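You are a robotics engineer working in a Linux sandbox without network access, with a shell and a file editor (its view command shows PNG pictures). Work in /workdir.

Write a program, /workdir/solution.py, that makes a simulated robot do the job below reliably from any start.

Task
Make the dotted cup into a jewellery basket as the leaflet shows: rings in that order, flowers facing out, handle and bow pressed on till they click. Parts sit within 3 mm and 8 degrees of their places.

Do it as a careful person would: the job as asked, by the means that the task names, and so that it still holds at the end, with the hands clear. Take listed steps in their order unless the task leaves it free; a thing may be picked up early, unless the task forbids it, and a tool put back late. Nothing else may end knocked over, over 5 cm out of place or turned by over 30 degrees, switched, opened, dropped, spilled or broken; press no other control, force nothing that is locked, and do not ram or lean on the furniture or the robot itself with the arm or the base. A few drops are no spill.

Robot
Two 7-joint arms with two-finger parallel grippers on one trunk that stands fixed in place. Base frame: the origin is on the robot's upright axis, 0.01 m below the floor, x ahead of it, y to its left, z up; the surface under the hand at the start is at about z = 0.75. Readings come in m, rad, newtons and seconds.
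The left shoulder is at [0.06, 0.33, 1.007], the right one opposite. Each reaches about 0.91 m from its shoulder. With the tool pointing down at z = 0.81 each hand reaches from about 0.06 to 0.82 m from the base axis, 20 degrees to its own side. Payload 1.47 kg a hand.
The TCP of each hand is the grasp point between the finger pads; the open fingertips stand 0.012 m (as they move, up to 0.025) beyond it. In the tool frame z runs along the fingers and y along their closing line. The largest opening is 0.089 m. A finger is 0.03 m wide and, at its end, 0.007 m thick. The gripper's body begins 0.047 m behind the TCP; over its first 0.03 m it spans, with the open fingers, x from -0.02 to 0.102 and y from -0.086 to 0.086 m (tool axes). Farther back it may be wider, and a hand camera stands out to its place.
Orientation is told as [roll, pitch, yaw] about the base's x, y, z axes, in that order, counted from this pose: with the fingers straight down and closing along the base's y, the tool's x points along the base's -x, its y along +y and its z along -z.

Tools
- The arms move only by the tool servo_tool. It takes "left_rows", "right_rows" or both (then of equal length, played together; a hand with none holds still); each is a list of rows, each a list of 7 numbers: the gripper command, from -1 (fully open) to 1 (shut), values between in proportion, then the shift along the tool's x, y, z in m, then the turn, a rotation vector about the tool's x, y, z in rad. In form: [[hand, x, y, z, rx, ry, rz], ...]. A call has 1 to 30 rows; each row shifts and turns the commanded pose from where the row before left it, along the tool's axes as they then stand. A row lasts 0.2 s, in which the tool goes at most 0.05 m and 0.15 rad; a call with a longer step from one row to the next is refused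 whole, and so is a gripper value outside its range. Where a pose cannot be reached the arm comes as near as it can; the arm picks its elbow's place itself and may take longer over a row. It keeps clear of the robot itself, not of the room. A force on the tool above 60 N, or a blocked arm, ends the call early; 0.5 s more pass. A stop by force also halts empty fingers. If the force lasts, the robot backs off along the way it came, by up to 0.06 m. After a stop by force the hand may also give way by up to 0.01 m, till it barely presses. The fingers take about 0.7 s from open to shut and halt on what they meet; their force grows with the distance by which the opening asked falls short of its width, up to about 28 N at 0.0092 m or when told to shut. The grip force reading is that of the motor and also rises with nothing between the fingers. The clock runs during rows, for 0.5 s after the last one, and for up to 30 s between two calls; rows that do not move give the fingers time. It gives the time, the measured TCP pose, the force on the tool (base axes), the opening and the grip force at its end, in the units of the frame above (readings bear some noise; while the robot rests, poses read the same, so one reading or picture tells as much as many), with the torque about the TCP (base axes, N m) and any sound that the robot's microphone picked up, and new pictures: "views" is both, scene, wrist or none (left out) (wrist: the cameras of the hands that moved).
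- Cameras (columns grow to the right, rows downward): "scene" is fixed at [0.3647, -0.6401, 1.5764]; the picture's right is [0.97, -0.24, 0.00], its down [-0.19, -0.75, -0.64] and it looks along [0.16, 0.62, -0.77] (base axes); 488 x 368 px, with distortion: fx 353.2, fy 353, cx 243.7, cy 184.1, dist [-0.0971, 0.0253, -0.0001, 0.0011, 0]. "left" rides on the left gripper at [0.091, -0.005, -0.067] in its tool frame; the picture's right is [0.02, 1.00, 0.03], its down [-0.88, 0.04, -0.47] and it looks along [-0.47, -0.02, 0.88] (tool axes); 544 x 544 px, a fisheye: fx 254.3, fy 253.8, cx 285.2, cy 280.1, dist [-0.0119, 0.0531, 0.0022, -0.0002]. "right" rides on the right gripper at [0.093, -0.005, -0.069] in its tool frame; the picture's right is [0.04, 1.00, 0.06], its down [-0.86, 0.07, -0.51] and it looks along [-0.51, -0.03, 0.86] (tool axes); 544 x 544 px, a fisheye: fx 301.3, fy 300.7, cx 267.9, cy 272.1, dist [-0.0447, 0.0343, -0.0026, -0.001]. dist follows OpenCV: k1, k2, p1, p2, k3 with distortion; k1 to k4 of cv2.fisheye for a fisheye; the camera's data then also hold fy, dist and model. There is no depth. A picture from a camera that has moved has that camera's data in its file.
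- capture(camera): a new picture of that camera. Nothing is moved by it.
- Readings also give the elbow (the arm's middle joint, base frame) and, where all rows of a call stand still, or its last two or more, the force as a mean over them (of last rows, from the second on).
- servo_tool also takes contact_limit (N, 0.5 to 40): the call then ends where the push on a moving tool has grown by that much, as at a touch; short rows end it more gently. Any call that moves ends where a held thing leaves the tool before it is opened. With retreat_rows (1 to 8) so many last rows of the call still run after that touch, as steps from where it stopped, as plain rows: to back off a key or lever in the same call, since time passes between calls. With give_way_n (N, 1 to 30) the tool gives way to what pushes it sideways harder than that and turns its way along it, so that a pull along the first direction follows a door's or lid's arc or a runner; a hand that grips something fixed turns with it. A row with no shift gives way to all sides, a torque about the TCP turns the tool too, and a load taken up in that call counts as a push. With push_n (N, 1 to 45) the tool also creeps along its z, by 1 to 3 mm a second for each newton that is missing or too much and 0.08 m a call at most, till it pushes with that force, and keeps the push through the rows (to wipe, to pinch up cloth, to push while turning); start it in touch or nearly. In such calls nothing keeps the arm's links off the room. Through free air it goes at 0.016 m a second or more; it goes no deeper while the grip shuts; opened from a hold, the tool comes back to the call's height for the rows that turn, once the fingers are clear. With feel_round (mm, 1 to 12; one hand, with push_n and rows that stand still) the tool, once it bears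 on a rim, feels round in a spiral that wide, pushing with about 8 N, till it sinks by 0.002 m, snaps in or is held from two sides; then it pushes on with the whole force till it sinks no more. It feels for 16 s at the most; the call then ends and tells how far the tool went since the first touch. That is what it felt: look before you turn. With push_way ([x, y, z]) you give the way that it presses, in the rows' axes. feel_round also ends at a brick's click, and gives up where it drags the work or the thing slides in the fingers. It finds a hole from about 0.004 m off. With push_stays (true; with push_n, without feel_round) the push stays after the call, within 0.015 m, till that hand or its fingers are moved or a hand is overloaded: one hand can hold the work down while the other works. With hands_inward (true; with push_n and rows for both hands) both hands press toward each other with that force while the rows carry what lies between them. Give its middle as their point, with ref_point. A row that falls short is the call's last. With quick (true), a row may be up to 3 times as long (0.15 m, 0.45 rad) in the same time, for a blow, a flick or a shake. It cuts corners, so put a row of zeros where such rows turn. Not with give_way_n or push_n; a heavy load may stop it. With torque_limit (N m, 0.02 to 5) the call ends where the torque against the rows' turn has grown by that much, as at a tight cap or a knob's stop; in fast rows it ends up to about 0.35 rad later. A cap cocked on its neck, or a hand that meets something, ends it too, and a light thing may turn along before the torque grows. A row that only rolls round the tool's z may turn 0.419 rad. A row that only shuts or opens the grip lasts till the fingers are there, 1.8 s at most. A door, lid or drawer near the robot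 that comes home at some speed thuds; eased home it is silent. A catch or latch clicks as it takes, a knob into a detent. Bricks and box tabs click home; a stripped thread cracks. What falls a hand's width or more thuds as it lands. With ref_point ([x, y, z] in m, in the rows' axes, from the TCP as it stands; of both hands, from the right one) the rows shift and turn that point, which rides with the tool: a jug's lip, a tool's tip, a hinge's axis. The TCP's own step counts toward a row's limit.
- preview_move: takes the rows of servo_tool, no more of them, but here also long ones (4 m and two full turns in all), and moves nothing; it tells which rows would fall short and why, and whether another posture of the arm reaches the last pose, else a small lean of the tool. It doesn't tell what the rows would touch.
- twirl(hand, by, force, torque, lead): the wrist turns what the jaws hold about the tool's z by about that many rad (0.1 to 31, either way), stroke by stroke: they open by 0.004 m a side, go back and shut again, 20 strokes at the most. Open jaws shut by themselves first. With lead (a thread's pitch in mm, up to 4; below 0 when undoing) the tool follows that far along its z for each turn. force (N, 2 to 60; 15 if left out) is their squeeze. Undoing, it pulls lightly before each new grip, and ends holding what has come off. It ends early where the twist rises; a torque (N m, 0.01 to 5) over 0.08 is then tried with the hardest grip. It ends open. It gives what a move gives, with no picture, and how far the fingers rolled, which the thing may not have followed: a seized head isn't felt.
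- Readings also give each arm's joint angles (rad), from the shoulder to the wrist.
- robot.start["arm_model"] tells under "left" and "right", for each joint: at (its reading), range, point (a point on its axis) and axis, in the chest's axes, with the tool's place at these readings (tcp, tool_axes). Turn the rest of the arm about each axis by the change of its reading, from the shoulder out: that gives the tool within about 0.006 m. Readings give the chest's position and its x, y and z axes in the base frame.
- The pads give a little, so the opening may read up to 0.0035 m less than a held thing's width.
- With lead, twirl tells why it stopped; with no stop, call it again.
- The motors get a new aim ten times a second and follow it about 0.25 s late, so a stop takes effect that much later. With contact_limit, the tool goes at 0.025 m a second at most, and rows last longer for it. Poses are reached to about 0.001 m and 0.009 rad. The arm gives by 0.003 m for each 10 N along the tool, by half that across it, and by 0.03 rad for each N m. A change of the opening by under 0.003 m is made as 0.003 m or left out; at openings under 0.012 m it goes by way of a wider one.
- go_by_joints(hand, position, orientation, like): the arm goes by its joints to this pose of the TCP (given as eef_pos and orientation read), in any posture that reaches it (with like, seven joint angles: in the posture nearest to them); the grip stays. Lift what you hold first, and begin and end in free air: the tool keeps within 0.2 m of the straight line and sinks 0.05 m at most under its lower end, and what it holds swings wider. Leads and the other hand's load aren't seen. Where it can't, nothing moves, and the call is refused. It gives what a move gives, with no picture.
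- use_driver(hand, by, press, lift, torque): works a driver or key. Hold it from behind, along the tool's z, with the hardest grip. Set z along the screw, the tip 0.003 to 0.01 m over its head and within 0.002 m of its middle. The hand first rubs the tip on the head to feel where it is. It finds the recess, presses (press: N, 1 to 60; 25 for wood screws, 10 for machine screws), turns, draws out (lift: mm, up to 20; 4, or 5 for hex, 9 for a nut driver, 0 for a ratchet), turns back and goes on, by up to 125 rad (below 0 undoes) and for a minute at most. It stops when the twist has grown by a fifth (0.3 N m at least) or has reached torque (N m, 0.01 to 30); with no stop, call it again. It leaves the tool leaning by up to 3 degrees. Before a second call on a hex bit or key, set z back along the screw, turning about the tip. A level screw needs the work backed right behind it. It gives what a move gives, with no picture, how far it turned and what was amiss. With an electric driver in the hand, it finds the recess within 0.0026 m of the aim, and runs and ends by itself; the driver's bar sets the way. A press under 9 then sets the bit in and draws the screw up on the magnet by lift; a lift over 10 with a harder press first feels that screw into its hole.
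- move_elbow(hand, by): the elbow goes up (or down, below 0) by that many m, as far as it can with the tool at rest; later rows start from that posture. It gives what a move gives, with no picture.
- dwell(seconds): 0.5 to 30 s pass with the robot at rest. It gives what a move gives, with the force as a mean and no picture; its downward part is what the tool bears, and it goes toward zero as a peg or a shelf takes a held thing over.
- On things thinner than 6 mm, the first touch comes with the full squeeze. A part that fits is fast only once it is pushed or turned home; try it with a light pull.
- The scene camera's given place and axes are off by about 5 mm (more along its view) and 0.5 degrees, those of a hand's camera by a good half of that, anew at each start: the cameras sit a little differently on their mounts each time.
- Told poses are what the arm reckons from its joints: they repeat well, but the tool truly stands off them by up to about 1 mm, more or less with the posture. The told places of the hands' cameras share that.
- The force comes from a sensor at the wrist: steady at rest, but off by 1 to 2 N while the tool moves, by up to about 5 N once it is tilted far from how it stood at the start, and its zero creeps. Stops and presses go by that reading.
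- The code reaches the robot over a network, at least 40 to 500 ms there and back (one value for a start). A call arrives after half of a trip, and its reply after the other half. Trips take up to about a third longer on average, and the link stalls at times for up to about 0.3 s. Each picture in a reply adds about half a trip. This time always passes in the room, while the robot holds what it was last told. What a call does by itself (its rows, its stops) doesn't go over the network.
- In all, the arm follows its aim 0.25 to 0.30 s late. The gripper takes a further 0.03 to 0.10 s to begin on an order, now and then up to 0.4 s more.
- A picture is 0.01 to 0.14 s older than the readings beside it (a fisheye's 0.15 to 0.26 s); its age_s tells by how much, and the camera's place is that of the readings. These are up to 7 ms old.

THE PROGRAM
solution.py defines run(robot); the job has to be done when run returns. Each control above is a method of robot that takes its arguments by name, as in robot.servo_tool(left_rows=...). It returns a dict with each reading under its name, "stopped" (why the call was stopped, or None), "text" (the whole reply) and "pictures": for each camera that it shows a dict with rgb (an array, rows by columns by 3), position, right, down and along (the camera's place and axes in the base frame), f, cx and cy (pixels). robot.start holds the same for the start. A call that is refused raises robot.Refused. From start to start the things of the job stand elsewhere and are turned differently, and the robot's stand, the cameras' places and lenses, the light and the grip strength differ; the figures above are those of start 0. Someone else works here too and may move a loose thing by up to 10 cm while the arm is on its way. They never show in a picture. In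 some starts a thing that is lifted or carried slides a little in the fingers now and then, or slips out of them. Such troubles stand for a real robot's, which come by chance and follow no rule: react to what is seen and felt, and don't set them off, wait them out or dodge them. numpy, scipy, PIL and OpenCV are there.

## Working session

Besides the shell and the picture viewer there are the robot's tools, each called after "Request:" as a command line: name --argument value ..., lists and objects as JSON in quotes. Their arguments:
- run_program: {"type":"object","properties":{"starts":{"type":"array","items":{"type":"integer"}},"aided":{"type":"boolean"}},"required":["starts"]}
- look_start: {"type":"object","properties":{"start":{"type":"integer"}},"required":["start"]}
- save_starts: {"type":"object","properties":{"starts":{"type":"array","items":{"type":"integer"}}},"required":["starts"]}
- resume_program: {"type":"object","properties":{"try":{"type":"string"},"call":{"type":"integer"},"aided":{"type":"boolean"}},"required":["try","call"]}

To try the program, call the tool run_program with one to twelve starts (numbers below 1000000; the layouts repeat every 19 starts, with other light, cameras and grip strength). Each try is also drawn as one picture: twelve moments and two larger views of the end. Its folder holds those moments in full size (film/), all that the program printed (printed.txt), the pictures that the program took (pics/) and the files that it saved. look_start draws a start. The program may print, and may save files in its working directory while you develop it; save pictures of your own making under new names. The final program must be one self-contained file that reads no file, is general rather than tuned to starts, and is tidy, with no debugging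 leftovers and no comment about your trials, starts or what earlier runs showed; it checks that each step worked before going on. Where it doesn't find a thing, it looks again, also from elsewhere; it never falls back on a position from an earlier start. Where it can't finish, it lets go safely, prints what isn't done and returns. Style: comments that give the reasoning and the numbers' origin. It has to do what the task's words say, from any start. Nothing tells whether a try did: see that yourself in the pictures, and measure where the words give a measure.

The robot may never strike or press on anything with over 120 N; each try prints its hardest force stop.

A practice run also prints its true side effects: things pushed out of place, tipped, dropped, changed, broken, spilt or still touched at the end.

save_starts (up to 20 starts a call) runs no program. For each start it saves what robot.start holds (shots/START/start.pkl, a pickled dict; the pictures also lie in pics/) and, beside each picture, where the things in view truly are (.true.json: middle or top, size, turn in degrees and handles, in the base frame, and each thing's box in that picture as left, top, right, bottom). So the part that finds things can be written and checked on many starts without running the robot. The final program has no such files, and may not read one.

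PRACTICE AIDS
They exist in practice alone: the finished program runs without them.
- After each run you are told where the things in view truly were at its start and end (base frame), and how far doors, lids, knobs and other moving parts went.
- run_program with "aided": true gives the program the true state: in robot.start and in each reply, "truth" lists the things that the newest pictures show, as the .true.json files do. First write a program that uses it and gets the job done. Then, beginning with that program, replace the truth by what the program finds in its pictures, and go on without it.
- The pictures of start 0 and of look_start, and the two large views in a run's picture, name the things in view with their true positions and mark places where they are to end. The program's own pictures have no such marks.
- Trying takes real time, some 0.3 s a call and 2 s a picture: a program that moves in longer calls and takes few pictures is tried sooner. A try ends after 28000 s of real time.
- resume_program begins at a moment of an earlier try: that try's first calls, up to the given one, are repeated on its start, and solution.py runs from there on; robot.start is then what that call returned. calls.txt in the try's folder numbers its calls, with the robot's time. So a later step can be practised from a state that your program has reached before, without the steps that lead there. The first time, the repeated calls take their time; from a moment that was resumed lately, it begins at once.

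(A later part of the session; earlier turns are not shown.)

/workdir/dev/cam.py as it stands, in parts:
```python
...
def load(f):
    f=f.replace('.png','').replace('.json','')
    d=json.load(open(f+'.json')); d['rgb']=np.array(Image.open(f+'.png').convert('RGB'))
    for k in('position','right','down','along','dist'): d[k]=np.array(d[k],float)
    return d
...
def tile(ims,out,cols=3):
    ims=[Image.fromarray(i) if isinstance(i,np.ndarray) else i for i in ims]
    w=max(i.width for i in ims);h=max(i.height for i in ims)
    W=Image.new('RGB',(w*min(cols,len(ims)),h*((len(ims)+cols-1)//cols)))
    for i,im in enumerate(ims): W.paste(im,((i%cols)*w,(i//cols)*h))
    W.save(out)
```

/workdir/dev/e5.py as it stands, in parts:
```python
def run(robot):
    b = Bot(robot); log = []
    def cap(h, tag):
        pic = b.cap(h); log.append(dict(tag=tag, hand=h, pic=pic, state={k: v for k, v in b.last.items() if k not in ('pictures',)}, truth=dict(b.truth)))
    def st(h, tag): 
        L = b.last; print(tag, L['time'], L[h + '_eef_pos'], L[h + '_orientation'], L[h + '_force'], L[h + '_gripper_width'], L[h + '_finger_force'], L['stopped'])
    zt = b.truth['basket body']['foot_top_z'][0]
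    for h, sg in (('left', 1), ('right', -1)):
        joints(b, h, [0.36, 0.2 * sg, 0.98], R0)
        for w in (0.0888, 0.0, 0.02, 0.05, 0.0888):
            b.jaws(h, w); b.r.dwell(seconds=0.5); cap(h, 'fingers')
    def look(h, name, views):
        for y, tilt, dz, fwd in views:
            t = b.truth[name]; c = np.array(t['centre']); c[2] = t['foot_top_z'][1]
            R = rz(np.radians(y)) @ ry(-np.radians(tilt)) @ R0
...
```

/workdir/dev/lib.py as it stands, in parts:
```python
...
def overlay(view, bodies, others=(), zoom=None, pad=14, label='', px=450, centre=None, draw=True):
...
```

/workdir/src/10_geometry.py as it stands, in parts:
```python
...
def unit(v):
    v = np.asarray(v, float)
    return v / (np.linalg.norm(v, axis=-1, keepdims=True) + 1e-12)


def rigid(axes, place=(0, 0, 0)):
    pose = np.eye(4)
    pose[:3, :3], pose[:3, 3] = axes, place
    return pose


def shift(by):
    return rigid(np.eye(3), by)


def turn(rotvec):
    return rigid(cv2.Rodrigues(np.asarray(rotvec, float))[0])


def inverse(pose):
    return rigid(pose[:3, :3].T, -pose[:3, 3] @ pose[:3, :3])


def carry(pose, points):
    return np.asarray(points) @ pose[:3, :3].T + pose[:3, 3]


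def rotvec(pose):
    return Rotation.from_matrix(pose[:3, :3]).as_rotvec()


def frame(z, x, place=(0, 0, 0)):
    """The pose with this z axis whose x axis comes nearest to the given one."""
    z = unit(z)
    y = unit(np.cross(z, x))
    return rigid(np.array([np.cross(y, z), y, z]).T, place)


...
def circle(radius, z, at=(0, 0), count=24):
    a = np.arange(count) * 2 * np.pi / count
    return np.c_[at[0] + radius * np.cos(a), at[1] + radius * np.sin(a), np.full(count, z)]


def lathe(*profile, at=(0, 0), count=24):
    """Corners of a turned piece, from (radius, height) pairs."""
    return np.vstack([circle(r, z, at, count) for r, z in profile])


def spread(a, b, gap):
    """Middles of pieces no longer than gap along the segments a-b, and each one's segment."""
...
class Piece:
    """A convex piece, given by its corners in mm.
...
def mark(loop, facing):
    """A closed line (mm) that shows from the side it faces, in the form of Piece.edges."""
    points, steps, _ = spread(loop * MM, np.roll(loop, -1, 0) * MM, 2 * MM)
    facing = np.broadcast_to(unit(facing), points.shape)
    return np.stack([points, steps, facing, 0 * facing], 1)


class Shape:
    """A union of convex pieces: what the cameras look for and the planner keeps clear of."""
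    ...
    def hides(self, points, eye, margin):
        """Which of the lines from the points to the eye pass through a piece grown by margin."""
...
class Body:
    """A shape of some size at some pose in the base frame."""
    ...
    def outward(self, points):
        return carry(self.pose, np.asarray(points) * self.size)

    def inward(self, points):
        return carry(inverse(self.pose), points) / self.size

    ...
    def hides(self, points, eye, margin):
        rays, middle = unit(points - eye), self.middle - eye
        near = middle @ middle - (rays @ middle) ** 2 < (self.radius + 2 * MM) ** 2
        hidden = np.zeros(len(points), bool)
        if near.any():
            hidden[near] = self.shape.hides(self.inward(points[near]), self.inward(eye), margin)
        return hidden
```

View /workdir/tmp/a.png

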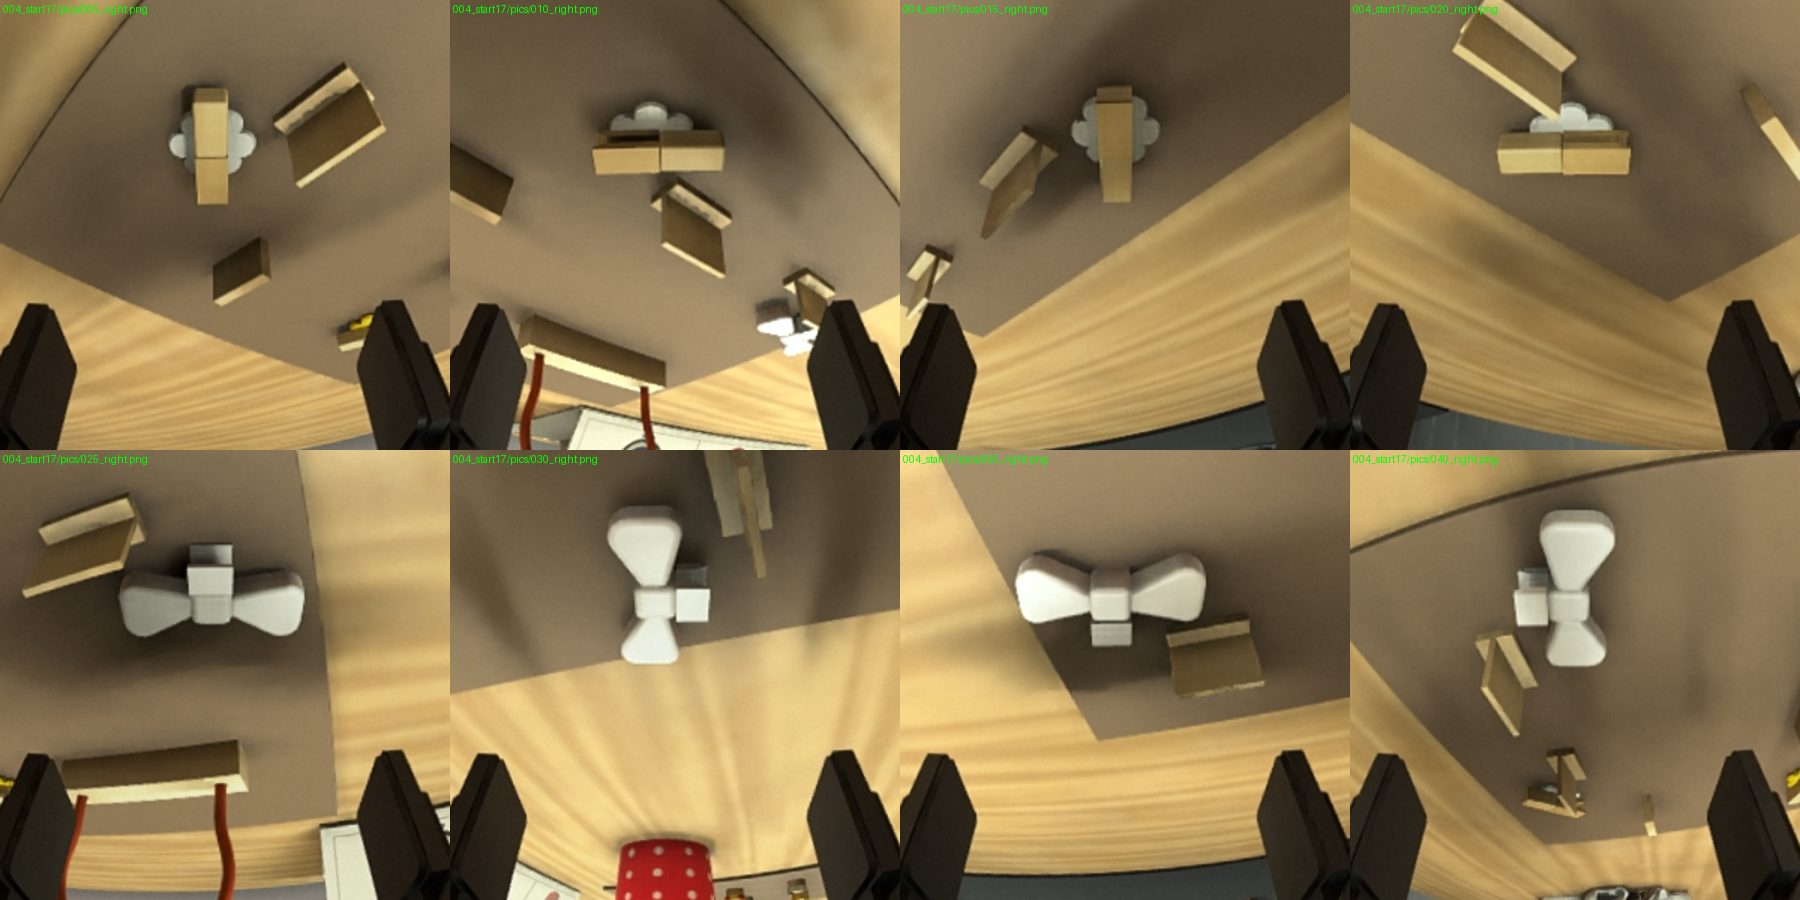

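```bash
cd /workdir && cat > src/20_models.py <<'E'


# ---------------------------------------------------------------- the things, in mm
# Measured in close-up pictures. The whole kit shares one size factor near 1, which is read off
# the cup. Every part has z up as it sits in the finished basket, and x along the handle.

CUP_HEIGHT, CUP_RADIUS, CUP_FOOT, CUP_WALL, CUP_FLOOR = 51.0, 39.0, 33.0, 1.2, 2.0
SOCKET_AT, SOCKET_TOP = 33.5, 50.0
POST_HEIGHT, POST_RADIUS, DISC_HEIGHT, DISC_RADIUS = 48.0, 6.5, 3.0, 26.8
RING_HEIGHT, RING_RADIUS, RING_BORE = 6.0, 11.3, 8.75


def cup_shape():
    inside = np.array([[CUP_FOOT - CUP_WALL, 0], [CUP_RADIUS - CUP_WALL, CUP_HEIGHT]])
    outside = np.array([[CUP_FOOT, 0], [CUP_RADIUS, CUP_HEIGHT]])
    wall = lathe(*inside, *outside, count=24).reshape(4, 24, 3)
    pieces = [Piece(wall[:, [k - 1, k]].reshape(-1, 3), drawn=False) for k in range(24)]
    pieces += [Piece(lathe(*outside, count=72), solid=False),
               Piece(lathe((CUP_FOOT - 0.5, 0), (CUP_FOOT - 0.5, CUP_FLOOR)), drawn=False)]
    marks = [mark(circle(3.3, SOCKET_TOP, (side * SOCKET_AT, 0), 16), Z) for side in (-1, 1)]
    return Shape(pieces, marks, 3 * MM)


def post_shape():
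    disc = lathe((DISC_RADIUS, 0), (DISC_RADIUS, DISC_HEIGHT), count=48)
    stem = lathe((POST_RADIUS, DISC_HEIGHT), (POST_RADIUS, POST_HEIGHT - 6), (3, POST_HEIGHT))
    return Shape([Piece(disc, 'blue'), Piece(stem, 'wood')], gap=2 * MM)


def fingertip(opening):
    """How far the fingertips stand beyond the TCP; the fingers swing on links of 55 mm."""
    return np.sqrt((55 * MM) ** 2 - (opening / 2 - 8.94 * MM) ** 2) - 30.04 * MM


def rounded(half, y, z, radius):
    """A plate across x and z whose two far corners are rounded."""
    arc = [(half - radius + radius * np.cos(a), z[1] - radius + radius * np.sin(a))
           for a in np.linspace(0, np.pi / 2, 4)] + [(half, z[0])]
    return np.array([(side * u, level, v) for u, v in arc for side in (-1, 1) for level in y])


@functools.lru_cache(None)
def hand_shape(opening_mm):
    """The gripper in its tool frame. Only the fingers' ends are exact enough to be drawn."""
    finger = [(rounded(15, (0, 1.5), (-40, -1.5), 4), True),
              (rounded(16, (1.5, 7), (-41, 0), 5), True),
              (rounded(9, (7, 10.5), (-41, -11), 4), True),
              (np.vstack([box(17.5, (4, 17), (-53, -40)), box(14, (20, 32), (-68, -55))]), False),
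              (box(14, (20, 63 - 0.24 * opening_mm), (-85, -55)), False)]
    place = (0, opening_mm / 2, fingertip(opening_mm * MM) / MM)
    pieces = [Piece((corners + place) * (1, side, 1), 'black', drawn)
              for corners, drawn in finger for side in (-1, 1)]
    rest = [np.vstack([box(25, 50, (-48, -47)), box(38, 53, (-150, -110))]),
            box((-55, 0), 18, (-127, -88)),
            box((74, 112), 19, (-106, -76))]
    return Shape(pieces + [Piece(corners, drawn=False) for corners in rest], gap=3 * MM)
E
cat > src/30_vision.py <<'E'


# ---------------------------------------------------------------- pictures

class View:
    """A picture of a hand camera (a fisheye), with the camera's pose and the picture's edges."""

    def __init__(self, picture, fix=np.eye(4), screens=()):
        told = frame(picture['along'], picture['right'], picture['position'])
        self.pose, self.screens = told @ fix, list(screens)
        self.focal = np.array([picture['f'], picture['fy']])
        self.centre = np.array([picture['cx'], picture['cy']])
        self.lens = np.r_[np.asarray(picture['dist'])[::-1], 1]
        self.raw = np.ascontiguousarray(picture['rgb'], np.uint8)
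        self.rgb = cv2.GaussianBlur(self.raw.astype(np.float32), (0, 0), 0.6)

    @property
    def eye(self):
        return self.pose[:3, 3]

    @functools.cached_property
    def slopes(self):
        """Per pixel, the structure tensor of the colours: trace, cos and sin parts."""
        level = cv2.GaussianBlur(self.rgb, (0, 0), 3) + 30
        gx, gy = (cv2.Scharr(self.rgb, cv2.CV_32F, *d) / 32 / level for d in ((1, 0), (0, 1)))
        xx, yy, xy = (gx * gx).sum(2), (gy * gy).sum(2), (gx * gy).sum(2)
        return np.dstack([xx + yy, xx - yy, 2 * xy])

    @functools.cached_property
    def grain(self):
        """The same, levelled so that a faint edge counts nearly as much as a strong one."""
        soft = cv2.GaussianBlur(self.slopes, (0, 0), 0.6)
        around = cv2.GaussianBlur(self.slopes[..., 0], (0, 0), 2.5)
        return soft[..., 1:] / (0.5 * soft[..., 0] + around + 0.03 ** 2)[..., None]

    def project(self, points):
        q = carry(inverse(self.pose), points)
        across = np.hypot(q[..., 0], q[..., 1]) + 1e-12
        angle = np.minimum(np.arctan2(across, q[..., 2]), 1.5)
        stretch = angle * np.polyval(self.lens, angle ** 2) / across
        return q[..., :2] * stretch[..., None] * self.focal + self.centre

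    def rays(self, pixels):
        flat = (np.asarray(pixels, float) - self.centre) / self.focal
        angles = np.linspace(0, 1.5, 300)
        angle = np.interp(np.linalg.norm(flat, axis=-1, keepdims=True),
                          angles * np.polyval(self.lens, angles ** 2), angles)
        return np.concatenate([unit(flat) * np.sin(angle), np.cos(angle)], -1) @ self.pose[:3, :3].T

    def inside(self, pixels, rim=4):
        """Within the frame and within the lens's circle, whose radius is 0.59 of the frame."""
        side = self.raw.shape[0]
        off = np.abs(pixels - side / 2)
        return (off.max(-1) < side / 2 - rim) & (np.linalg.norm(off, axis=-1) < 0.56 * side - rim)

    @staticmethod
    def sample(image, pixels):
        grid = np.asarray(pixels, np.float32)
        out = cv2.remap(image, grid.reshape(len(grid), -1, 2), None, cv2.INTER_LINEAR)
        return out.reshape(grid.shape[:-1] + image.shape[2:])

    def clear(self, points, body, others):
        """Which of the body's points can be seen."""
        seen = self.inside(self.project(points))
        for other in [body] + list(others) + self.screens:
            margin = -0.15 * MM if other is body else 0.3 * MM
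            seen[seen] = ~other.hides(points[seen], self.eye, margin)
        return seen

    def outline(self, body, others=()):
        """The body's visible edges: points, pixels, normals in the picture, lengths in pixels."""
        edges = body.shape.edges
        facing = np.einsum('nkd,nd->nk', edges[:, 2:], body.inward(self.eye) - edges[:, 0]) > 0
        rim = facing[:, 0] != facing[:, 1]
        keep = np.nonzero(rim | (facing[:, 0] & body.shape.sharp))[0]
        keep = keep[self.clear(body.outward(edges[keep, 0]), body, others)]
        points = body.outward(edges[keep, 0])
        pixels = self.project(points)
        along = self.project(body.outward(edges[keep, 0] + edges[keep, 1])) - pixels
        # A crease between two lit faces often shows faintly or not at all: it counts half.
        lengths = np.linalg.norm(along, axis=1) * np.where(rim[keep], 1, 0.5)
        return points, pixels, unit(along)[:, ::-1] * (1, -1), lengths

    def nearest_edges(self, pixels, normals, reach):
        """How far along each normal the likeliest edge of the picture lies, and how clear it is."""
        steps = np.arange(-np.ceil(2 * reach) - 1, np.ceil(2 * reach) + 1.1, 0.5)
        tensor = self.sample(self.slopes, pixels[:, None] + steps[:, None] * normals[:, None])
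        twice = 2 * np.arctan2(normals[:, 1:], normals[:, :1])
        power = tensor[..., 1] * np.cos(twice) + tensor[..., 2] * np.sin(twice)
        slope = np.sqrt(np.maximum(2 * power - tensor[..., 0], 0))
        before, at, after = slope[:, :-4], slope[:, 2:-2], slope[:, 4:]
        peak = (at >= slope[:, 1:-3]) & (at > slope[:, 3:-1]) & (at > before) & (at > after)
        clearness = peak * at ** 2 / (at ** 2 + 0.03 ** 2)
        best = (clearness * at ** 0.3 * np.exp(-0.5 * (steps[2:-2] / reach) ** 2)).argmax(1)
        before, at, after, clearness = (a[np.arange(len(best)), best]
                                        for a in (before, at, after, clearness))
        bend = np.maximum(2 * at - before - after, 1e-6)
        return steps[best + 2] + np.clip((after - before) / (2 * bend), -0.5, 0.5), clearness


def fit(views, loose, fixed=(), slack=0.3 * MM, reaches=(4, 3, 2, 1.5, 1, 1)):
    """Moves bodies till their edges lie on those of the pictures; gives each one's matched share.

    loose maps each body to a 7-row matrix whose columns are the ways it may be off (see leeway).
    Each camera may stand off its told place by about slack, as the arm does.
    """
    bodies, ways = list(loose), list(loose.values())
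    ends = np.cumsum([0] + [w.shape[1] for w in ways] + [3] * len(views))
    spans = [slice(a, b) for a, b in zip(ends, ends[1:])]
    told = [view.pose for view in views]
    total = np.zeros(ends[-1])
    for reach in reaches:
        rows, gaps, weights, lengths, owners = [np.zeros((0, len(total)))], [], [], [], []
        for (v, view), (b, body) in itertools.product(enumerate(views), enumerate(bodies)):
            others = [other for other in bodies + list(fixed) if other is not body]
            points, pixels, normals, length = view.outline(body, others)
            if len(points):
                gap, clearness = view.nearest_edges(pixels, normals, reach)
                moved = view.project(points[:, None] + 1e-5 * np.eye(3)) - pixels[:, None]
                pull = np.einsum('nkd,nd->nk', moved, normals) / 1e-5
                arm = points - body.middle
                row = np.zeros((len(points), len(total)))
                row[:, spans[b]] = np.c_[pull, np.cross(arm, pull), (arm * pull).sum(1)] @ ways[b]
                row[:, spans[len(bodies) + v]] = -pull * slack
                rows.append(row)
                gaps, weights = np.r_[gaps, gap], np.r_[weights, clearness]
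                lengths, owners = np.r_[lengths, length], np.r_[owners, [b] * len(points)]
        if not len(gaps):
            break
        rows, step = np.vstack(rows), np.zeros(len(total))
        for _ in range(4):
            # Each 8 px of edge is taken as one reading good to half a pixel; strays fade out.
            trust = weights * lengths / 2 / (1 + ((gaps - rows @ step) / reach) ** 2) ** 2
            trust /= max(reach, 1) ** 2
            step = np.linalg.solve((rows.T * trust) @ rows + np.eye(len(total)),
                                   rows.T @ (trust * gaps) - total)
        total += step
        for body, way, span in zip(bodies, ways, spans):
            by, middle = way @ step[span], body.middle
            body.pose, body.size = turn(by[3:6]) @ body.pose, body.size * (1 + by[6])
            body.pose = shift(middle + by[:3] - body.middle) @ body.pose
        for view, span in zip(views, spans[len(bodies):]):
            view.pose = shift(step[span] * slack) @ view.pose
    for view, pose in zip(views, told):
        view.off, view.pose = view.eye - pose[:3, 3], pose
    if not len(gaps):
        return np.zeros(len(bodies))
    matched = weights * lengths * np.exp(-0.5 * (gaps - rows @ step) ** 2)
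    return np.array([matched[owners == b].sum() / (lengths[owners == b].sum() + 5)
                     for b in range(len(bodies))])


def leeway(place, angle, size=0.0, axes=np.eye(4)):
    """How far a body may be off along and about the given axes, and in size."""
    ways = np.diag(np.r_[np.broadcast_to(place, 3), np.broadcast_to(angle, 3), size])
    ways[:3], ways[3:6] = axes[:3, :3] @ ways[:3], axes[:3, :3] @ ways[3:6]
    return ways
E
cat > dev/c1.py <<'E'
exec(open('/workdir/dev/lib.py').read())
R0=np.diag([-1.,1,-1])
def toolpose(st,h): return rigid(Rotation.from_euler('xyz',st[h+'_orientation']).as_matrix()@R0,st[h+'_eef_pos'])
ims=[]
for s in (0,8,13,17):
    L=pickle.load(open(f'/workdir/runs/007_start{s}/log.pkl','rb'))
    for e in L[:10]:
        h=e['hand']; v=View(e['pic']); T=toolpose(e['state'],h); w=e['state'][h+'_gripper_width']
        b=Body(hand_shape(round(w/MM,1)),T)
        t0=time.time()
        sc=fit([v],{b:leeway(5*MM,1*DEG)},slack=0,reaches=(12,10,8,6,4,3,2,1.5,1,1))
        d=inverse(T)@b.pose
        print(s,h,w,sc,carry(d,[0,0,0.01])*1000-[0,0,10],rotvec(d)/DEG,round(time.time()-t0,2))
        if s in(0,13) and h=='right' and len(ims)<8 and e is not L[9]:
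            ims.append(overlay(v,[b],centre=[Body(Shape([Piece(box(16,(-w/MM/2-12,12 if w<0.03 else -w/MM/2+5),(-25,25)))]),b.pose)]))
tile(ims,'tmp/a.png',4)
E
python3 dev/c1.py
```

```text
0 left 0.0888 [0.6022] [ 1.0482 -0.067   0.9832] [ 0.0997 -1.3033  0.1388] 0.05
0 left 0.0 [0.3986] [-1.2996  0.9762  4.2798] [-0.2988  0.2752  0.2711] 0.04
0 left 0.0199 [0.5555] [1.1292 0.0881 1.7395] [ 0.0499 -0.8172  0.0422] 0.03
0 left 0.0499 [0.6211] [0.8666 0.0938 2.0399] [ 0.069 -0.723  0.264] 0.04
0 left 0.0888 [0.5838] [ 1.1271 -0.01    0.9747] [ 0.2458 -1.2572  0.279 ] 0.03
0 right 0.0888 [0.6576] [-1.9534  0.2439 -0.8062] [ 0.5282 -0.8619  0.5289] 0.03
0 right 0.0 [0.4164] [-3.6161  0.9711  1.2112] [-0.3575  0.8008 -0.5315] 0.03
0 right 0.0199 [0.6138] [-1.9127 -0.1301 -0.6827] [-0.0431 -0.9039 -0.1903] 0.03
0 right 0.0499 [0.6554] [-2.2774 -0.0034 -0.1454] [ 0.0428 -0.3848 -0.0806] 0.03
0 right 0.0888 [0.672] [-1.7627  0.1718 -0.9262] [ 0.5541 -0.4561  0.5226] 0.03
8 left 0.0889 [0.6377] [ 0.8323 -0.7284  6.3432] [ 0.0867 -1.0052  0.6809] 0.03
8 left 0.0 [0.4065] [3.203  0.9962 4.3674] [ 0.0584 -1.2795 -2.4752] 0.03
8 left 0.0199 [0.6068] [ 1.3109 -0.8886  6.4443] [-0.332  -0.9811  0.3266] 0.03
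8 left 0.05 [0.6717] [ 0.7328 -0.8662  7.0471] [-0.3376 -0.7944  0.3682] 0.03
8 left 0.0889 [0.6248] [ 1.1006 -0.6948  6.1605] [ 0.1229 -1.0414  0.85  ] 0.03
8 right 0.0889 [0.6401] [ 2.2582 -4.758  -1.3089] [ 0.0724 -1.3271 -0.017 ] 0.03
8 right 0.0 [0.] [-2.9823  0.2827  7.6514] [-0.1036 -0.1629  1.0446] 0.03
8 right 0.0199 [0.4092] [ 3.2638 -4.2053 -2.143 ] [ 2.2986 -0.4754  1.2092] 0.03
8 right 0.05 [0.] [-7.682  -1.3112  7.6423] [ 1.7802 -0.2754  1.4018] 0.03
8 right 0.0889 [0.6518] [ 2.3098 -4.7606 -1.3271] [ 0.1095 -1.3315 -0.0098] 0.04
13 left 0.0888 [0.6806] [ 4.4952  0.9439 -0.2244] [ 0.1961 -1.424   0.6867] 0.03
13 left 0.0 [0.] [-5.1502  0.299  10.3548] [-0.5863  0.0195  0.6451] 0.03
13 left 0.0201 [0.6753] [4.2288 0.7059 0.656 ] [-0.1592 -0.4199  0.1942] 0.03
13 left 0.0501 [0.7055] [4.077  0.7093 0.9285] [-0.202  -0.3186  0.2981] 0.03
13 left 0.0888 [0.6774] [ 4.5102  0.9156 -0.2051] [ 0.1309 -1.3669  0.597 ] 0.03
13 right 0.0888 [0.6743] [-1.6416 -2.098   0.2384] [ 0.0691 -1.5431  0.309 ] 0.03
13 right 0.0 [0.3857] [-6.4652  0.852   4.5456] [ 0.0855  0.4962 -2.03  ] 0.03
13 right 0.0201 [0.6138] [-2.2674 -2.2423  1.2561] [ 0.0918 -0.7459 -0.0431] 0.03
13 right 0.0501 [0.721] [-2.3658 -2.2681  1.4789] [-0.0372 -0.4913  0.1443] 0.03
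13 right 0.0888 [0.6762] [-1.6698 -2.1602  0.1801] [-0.0208 -1.5649  0.1795] 0.03
17 left 0.0888 [0.5961] [ 5.4302  2.948  -1.9784] [ 0.1788 -1.2671  0.2214] 0.03
17 left 0.0 [0.3879] [-1.1129 -0.6778  4.3213] [-0.5665  0.7706  2.7193] 0.03
17 left 0.02 [0.636] [ 5.3913  2.7371 -1.3568] [-0.0509 -0.7265 -0.1996] 0.03
17 left 0.0499 [0.633] [ 5.1407  2.8746 -0.9668] [-0.2041 -0.2609 -0.4988] 0.03
17 left 0.0888 [0.5893] [ 5.3709  2.9929 -1.8585] [ 0.2721 -1.2842  0.3409] 0.03
17 right 0.0888 [0.6628] [-2.1302  1.1562  0.85  ] [-0.3879 -1.3046 -0.2417] 0.03
17 right 0.0 [0.4134] [-5.813   0.1236  5.0055] [0.4829 1.553  0.4079] 0.03
17 right 0.02 [0.6665] [-2.1649  1.0736  1.6442] [ 0.1216 -0.4878  0.1223] 0.03
17 right 0.0499 [0.7007] [-2.2058  1.0269  1.5364] [-0.0325 -0.4832  0.0669] 0.03
17 right 0.0888 [0.6702] [-1.8892  0.8677  0.8241] [-0.5555 -1.1098 -0.5602] 0.03
```

View /workdir/tmp/a.png

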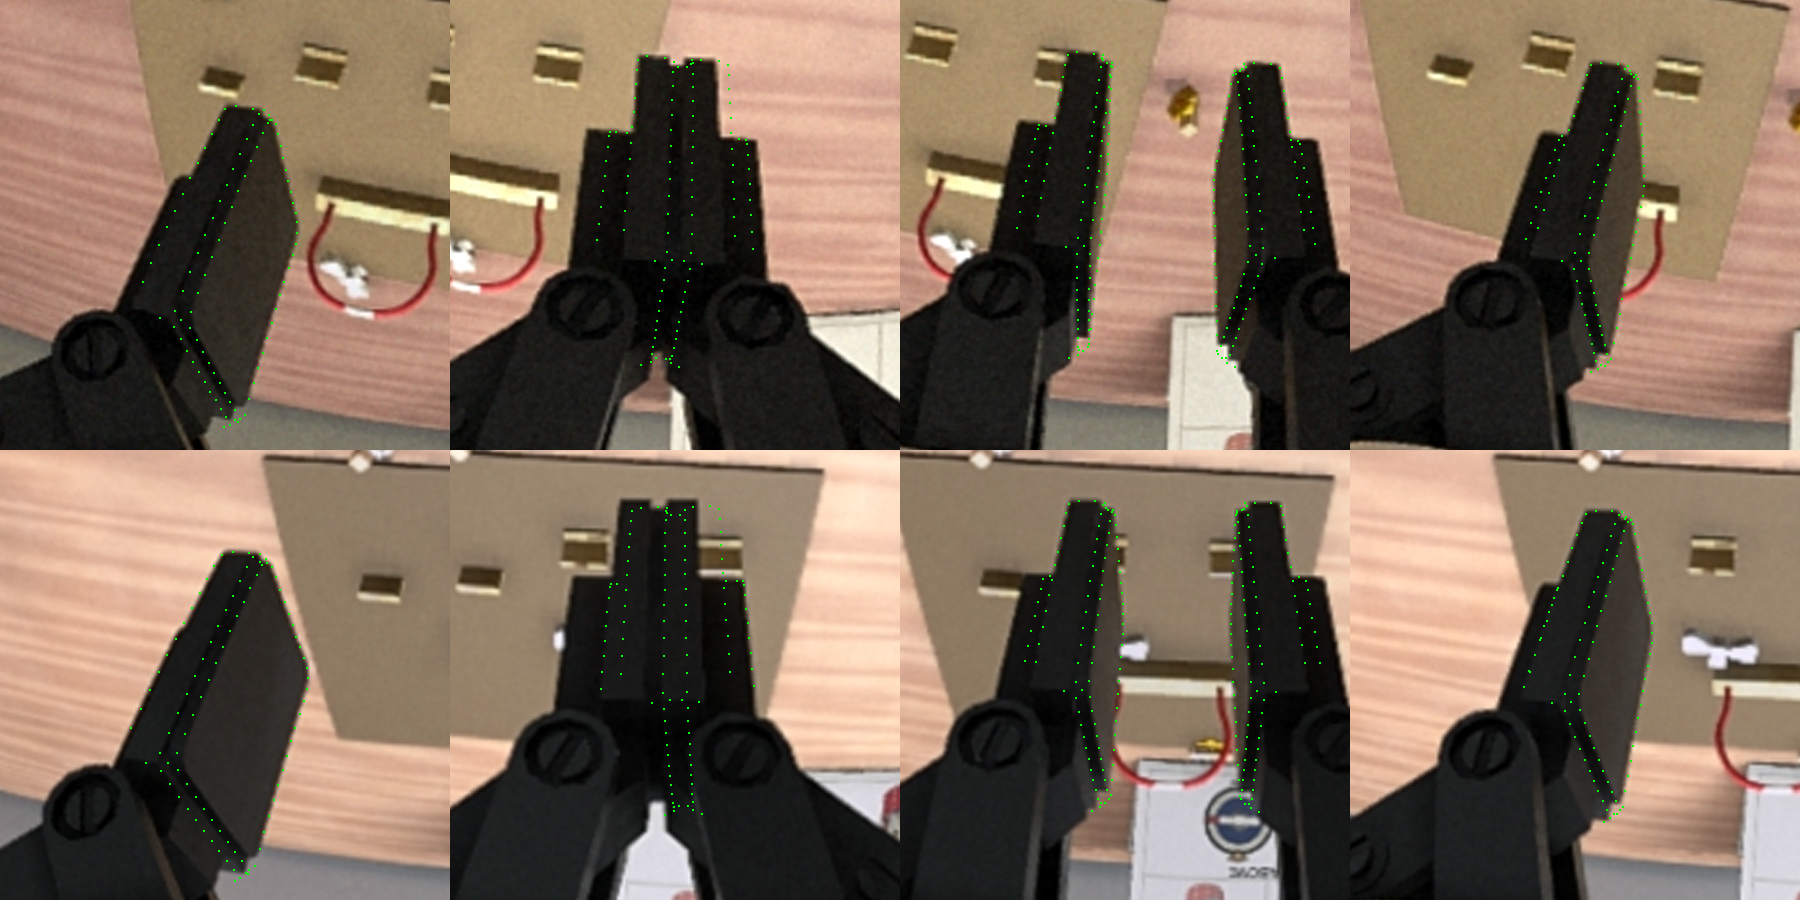

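```bash
cd /workdir && python3 - <<'E'
s=open('src/30_vision.py').read()
a=s.index('def fit('); b=s.index('def leeway(')
s=s[:a]+'''def fit(views, loose, fixed=(), slack=0.3 * MM, mount=None, reaches=(4, 3, 2, 1.5, 1, 1)):
    """Moves bodies till their edges lie on those of the pictures; gives each one's matched share.

    loose maps each body to the ways in which it may be off (see leeway). Each picture may have
    been taken about slack away from its told place, as the arm stands off its readings. With
    mount, a leeway in the camera's axes, the camera is moved on its bracket as well, and the
    hand's own fingers serve as landmarks.
    """
    bodies = list(loose)
    ways = list(loose.values()) + [leeway(slack, 0)] * len(views)
    ways.append(leeway(0, 0) if mount is None else mount)
    ends = np.cumsum([0] + [way.shape[1] for way in ways])
    # Each way as a map from all the unknowns, which are in units of their expected spread.
    ways = [np.pad(way, ((0, 0), (a, ends[-1] - b))) for way, a, b in zip(ways, ends, ends[1:])]
    body_ways, view_ways, mount_way = dict(zip(bodies, ways)), ways[len(bodies):-1], ways[-1]
    total, shares = np.zeros(ends[-1]), np.zeros(len(bodies) + 1)
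    for reach in reaches:
        found = []
        for view, view_way in zip(views, view_ways):
            for number, body in enumerate(bodies + ([] if mount is None else view.screens[:1])):
                points, pixels, normals, length = view.outline(body, bodies + list(fixed))
                if not len(points):
                    continue
                moved = view.project(points[:, None] + 1e-5 * np.eye(3)) - pixels[:, None]
                pull = np.einsum('nkd,nd->nk', moved, normals) / 1e-5
                axes, arm = view.pose[:3, :3], points - body.middle
                rows = -pull @ view_way[:3]
                rows -= np.c_[pull @ axes, np.cross(points - view.eye, pull) @ axes] @ mount_way[:6]
                if body in loose:
                    rows += np.c_[pull, np.cross(arm, pull), (arm * pull).sum(1)] @ body_ways[body]
                found.append((rows, *view.nearest_edges(pixels, normals, reach), length,
                              np.full(len(rows), number)))
        if not found:
            break
        rows, gaps, clearness, lengths, owners = (np.concatenate(a) for a in zip(*found))
        step = np.zeros(len(total))
        for _ in range(4):
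            # Each 8 px of edge is taken as one reading good to half a pixel; strays fade out.
            trust = clearness * lengths / 2 * (reach / (reach ** 2 + (gaps - rows @ step) ** 2)) ** 2
            step = np.linalg.solve((rows.T * trust) @ rows + np.eye(len(total)),
                                   rows.T @ (trust * gaps) - total)
        total += step
        for body, way in body_ways.items():
            by, middle = way @ step, body.middle
            body.pose, body.size = turn(by[3:6]) @ body.pose, body.size * (1 + by[6])
            body.pose = shift(middle + by[:3] - body.middle) @ body.pose
        by = mount_way @ step
        for view, way in zip(views, view_ways):
            view.pose = shift(way[:3] @ step) @ view.pose @ shift(by[:3]) @ turn(by[3:6])
        matched = clearness * lengths * np.exp(-0.5 * (gaps - rows @ step) ** 2)
        shares = (np.bincount(owners, matched, len(shares))
                  / (np.bincount(owners, lengths, len(shares)) + 5))
    for view, way in zip(views, view_ways):
        view.off = way[:3] @ total
        view.pose = shift(-view.off) @ view.pose
    return shares


def leeway(place, angle, size=0.0, axes=np.eye(4)):
    """How far a body may be off along and about the given axes, and in size: one column each."""
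    ways = np.diag(np.r_[np.broadcast_to(place, 3), np.broadcast_to(angle, 3), size])
    ways[:3], ways[3:6] = axes[:3, :3] @ ways[:3], axes[:3, :3] @ ways[3:6]
    return ways[:, ways.any(0)]
'''
s=s.replace("for other in [body] + list(others) + self.screens:","for other in dict.fromkeys([body, *others, *self.screens]):")
open('src/30_vision.py','w').write(s)
s=open('src/20_models.py').read()
s=s.replace("(-40, -1.5)","(-38, -1.5)").replace("(1.5, 7), (-41, 0)","(1.5, 7), (-39, 0)").replace("(7, 10.5)","(7, 13)")
open('src/20_models.py','w').write(s)
E
cat >> dev/lib.py <<'E'
R0=np.diag([-1.,1,-1])
def toolpose(st,h): return rigid(Rotation.from_euler('xyz',st[h+'_orientation']).as_matrix()@R0,st[h+'_eef_pos'])
def logview(e,fix=np.eye(4)):
    h=e['hand']
    return View(e['pic'],fix,[Body(hand_shape(round(e['state'][h+'_gripper_width']/MM,1)),toolpose(e['state'],h))])
def show(T): return '%s mm %s deg'%(np.round(T[:3,3]*1000,2),np.round(rotvec(T)/DEG,2))
E
cat > dev/c2.py <<'E'
exec(open('/workdir/dev/lib.py').read())
ims=[]; out={}
for s in (0,8,13,17):
    L=pickle.load(open(f'/workdir/runs/007_start{s}/log.pkl','rb'))
    for h in ('left','right'):
        F=[e for e in L if e['hand']==h and e['tag']=='fingers']
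        v=logview(F[0]); p0=v.pose
        fit([v],{},slack=0,mount=leeway(5*MM,0.3*DEG),reaches=(14,12,10,8,6,4,3,2))
        fix=inverse(p0)@v.pose
        vs=[logview(e,fix) for e in F[:4]]
        sc=fit(vs,{},slack=0,mount=leeway(5*MM,1*DEG))
        fix=inverse(p0)@vs[0].pose
        print(s,h,'fingers',sc,show(fix))
        C=[e for e in L if e['hand']==h and e['tag']=='basket body']
        t=C[-1]['truth']['basket body']; C=[e for e in C if np.linalg.norm(np.subtract(e['truth']['basket body']['centre'],t['centre']))<0.002]
        size=np.mean(np.array(sorted(C[-1]['truth']['trim board']['size'][:2]))/[0.24,0.26])
        cup=Body(cup_shape(),shift([*t['centre'][:2],t['foot_top_z'][0]])@turn(Z*t['yaw']*DEG),size)
        vs=[logview(e,fix) for e in C]
        sc=fit(vs,{cup:leeway(3*MM,(0,0,3*DEG),0.03)},slack=0.3*MM)
        print('   cup',len(vs),sc,show(cup.pose),round(cup.size/size,4),t['centre'],t['foot_top_z'],t['yaw'],t['size'],round(size,4),'off',np.round(np.std([v.off for v in vs],0)*1000,2))
        out[s,h]=(fix,cup.pose,size)
        if h=='left': ims+=[overlay(v,[cup]) for v in vs[:3]]
        keep=[v.screens for v in vs]
        class H(Body): pass
        for v in vs: v.screens=[Body(v.screens[0].shape,shift([0,0,9]))]+v.screens
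        p0=vs[0].pose@inverse(fix)
        sc=fit(vs,{cup:leeway(3*MM,(0,0,3*DEG),0.03)},slack=0.2*MM,mount=leeway(5*MM,1*DEG))
        print('   handeye',sc,show(inverse(p0)@vs[0].pose),'cup',show(cup.pose),round(cup.size/size,4),'off',np.round(np.std([v.off for v in vs],0)*1000,2))
tile(ims,'tmp/a.png',4); pickle.dump(out,open('tmp/fix.pkl','wb'))
E
python3 dev/c2.py
```

```text
0 left fingers [0.6109] [-1.07 -1.14  1.43] mm [-1.64  0.45 -0.15] deg
   cup 6 [0.6799 0.    ] [553.22  13.06 751.15] mm [  0.   0. -88.] deg 0.9823 [0.554, 0.013, 0.774] [0.75, 0.798] -88.0 [0.075, 0.075, 0.049] 0.9599 off [0.74 0.43 0.41]
   handeye [0.7665 0.    ] [-0.92 -0.01  1.58] mm [-0.38  0.43  0.03] deg cup [553.21  12.75 747.53] mm [  0.     0.   -88.73] deg 0.9997 off [0.1  0.2  0.32]
0 right fingers [0.6366] [ 0.59 -5.4   1.79] mm [-1.85 -0.13  0.17] deg
   cup 6 [0.7304 0.    ] [552.98  13.25 752.45] mm [  0.     0.   -88.03] deg 0.9777 [0.554, 0.013, 0.774] [0.75, 0.798] -88.0 [0.075, 0.075, 0.049] 0.9599 off [0.61 0.58 0.26]
   handeye [0.7869 0.    ] [ 0.71 -5.4   0.83] mm [-0.86 -0.22  0.39] deg cup [553.4   13.33 747.91] mm [  0.     0.   -88.49] deg 1.0055 off [0.14 0.11 0.2 ]
8 left fingers [0.639] [ 0.44  1.45 -3.05] mm [-1.57  0.15 -0.5 ] deg
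   cup 5 [0.7392 0.    ] [644.86   5.06 743.64] mm [  -0.     -0.   -104.38] deg 0.9671 [0.645, 0.005, 0.763] [0.739, 0.787] -104.0 [0.073, 0.073, 0.048] 0.9401 off [0.62 0.45 0.29]
   handeye [0.8308 0.    ] [ 0.9   4.13 -6.25] mm [-0.09 -0.14  0.09] deg cup [645.23   4.72 738.91] mm [  -0.   -0. -105.] deg 1.0122 off [0.11 0.09 0.08]
8 right fingers [0.6412] [ 4.88 -1.49  4.16] mm [-1.67 -0.22 -0.06] deg
   cup 5 [0.7544 0.    ] [645.63   4.7  743.58] mm [  -0.     -0.   -104.03] deg 0.9713 [0.645, 0.005, 0.763] [0.739, 0.787] -104.0 [0.073, 0.073, 0.048] 0.9401 off [0.52 0.34 0.26]
   handeye [0.8583 0.    ] [4.64 0.92 1.16] mm [-0.44  0.15 -0.51] deg cup [646.07   5.06 740.09] mm [  -0.     -0.   -103.41] deg 1.0122 off [0.06 0.09 0.04]
13 left fingers [0.6405] [-0.35  2.52  3.44] mm [-0.79 -0.04 -0.19] deg
   cup 5 [0.79 0.  ] [654.71  42.67 738.68] mm [ -0.  -0. -94.] deg 0.9707 [0.656, 0.042, 0.762] [0.736, 0.789] -94.0 [0.081, 0.081, 0.053] 1.038 off [0.61 0.69 0.29]
   handeye [0.8057 0.    ] [-0.51  4.74  1.79] mm [ 0.3  -0.05 -0.15] deg cup [655.2   42.1  737.97] mm [ -0.    -0.   -93.99] deg 0.9847 off [0.11 0.1  0.08]
13 right fingers [0.6396] [ 2.37 -3.15 -0.09] mm [-1.04 -0.11 -0.22] deg
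   cup 4 [0.7534 0.    ] [655.18  41.18 737.87] mm [ -0.    -0.   -93.14] deg 0.9751 [0.656, 0.042, 0.762] [0.736, 0.789] -94.0 [0.081, 0.081, 0.053] 1.038 off [0.76 0.74 0.32]
   handeye [0.7985 0.    ] [ 2.83 -0.94 -0.49] mm [ 0.39 -0.06 -0.63] deg cup [655.53  42.25 737.31] mm [ -0.    -0.   -92.91] deg 0.9819 off [0.07 0.06 0.05]
17 left fingers [0.6325] [-1.88  1.51  6.46] mm [-1.63 -0.06  0.38] deg
   cup 6 [0.7324 0.    ] [619.94  84.2  748.44] mm [  0.     0.   -62.19] deg 0.9781 [0.62, 0.084, 0.774] [0.746, 0.801] -62.0 [0.084, 0.084, 0.055] 1.074 off [0.64 0.56 0.5 ]
   handeye [0.7979 0.    ] [-2.32  1.39  6.31] mm [-0.85 -0.06 -0.39] deg cup [620.45  84.34 744.42] mm [  0.     0.   -61.45] deg 0.9984 off [0.08 0.14 0.35]
17 right fingers [0.6361] [-1.08 -4.1   0.09] mm [-1.76 -0.01 -0.05] deg
   cup 5 [0.742 0.   ] [620.21  82.88 752.58] mm [  0.     0.   -61.82] deg 0.9561 [0.62, 0.084, 0.774] [0.746, 0.801] -62.0 [0.084, 0.084, 0.055] 1.074 off [0.73 0.57 0.44]
   handeye [0.858 0.   ] [-1.58 -1.87 -2.3 ] mm [-0.16  0.   -0.1 ] deg cup [620.34  83.25 745.91] mm [  0.     0.   -61.61] deg 1.0057 off [0.03 0.04 0.12]
```

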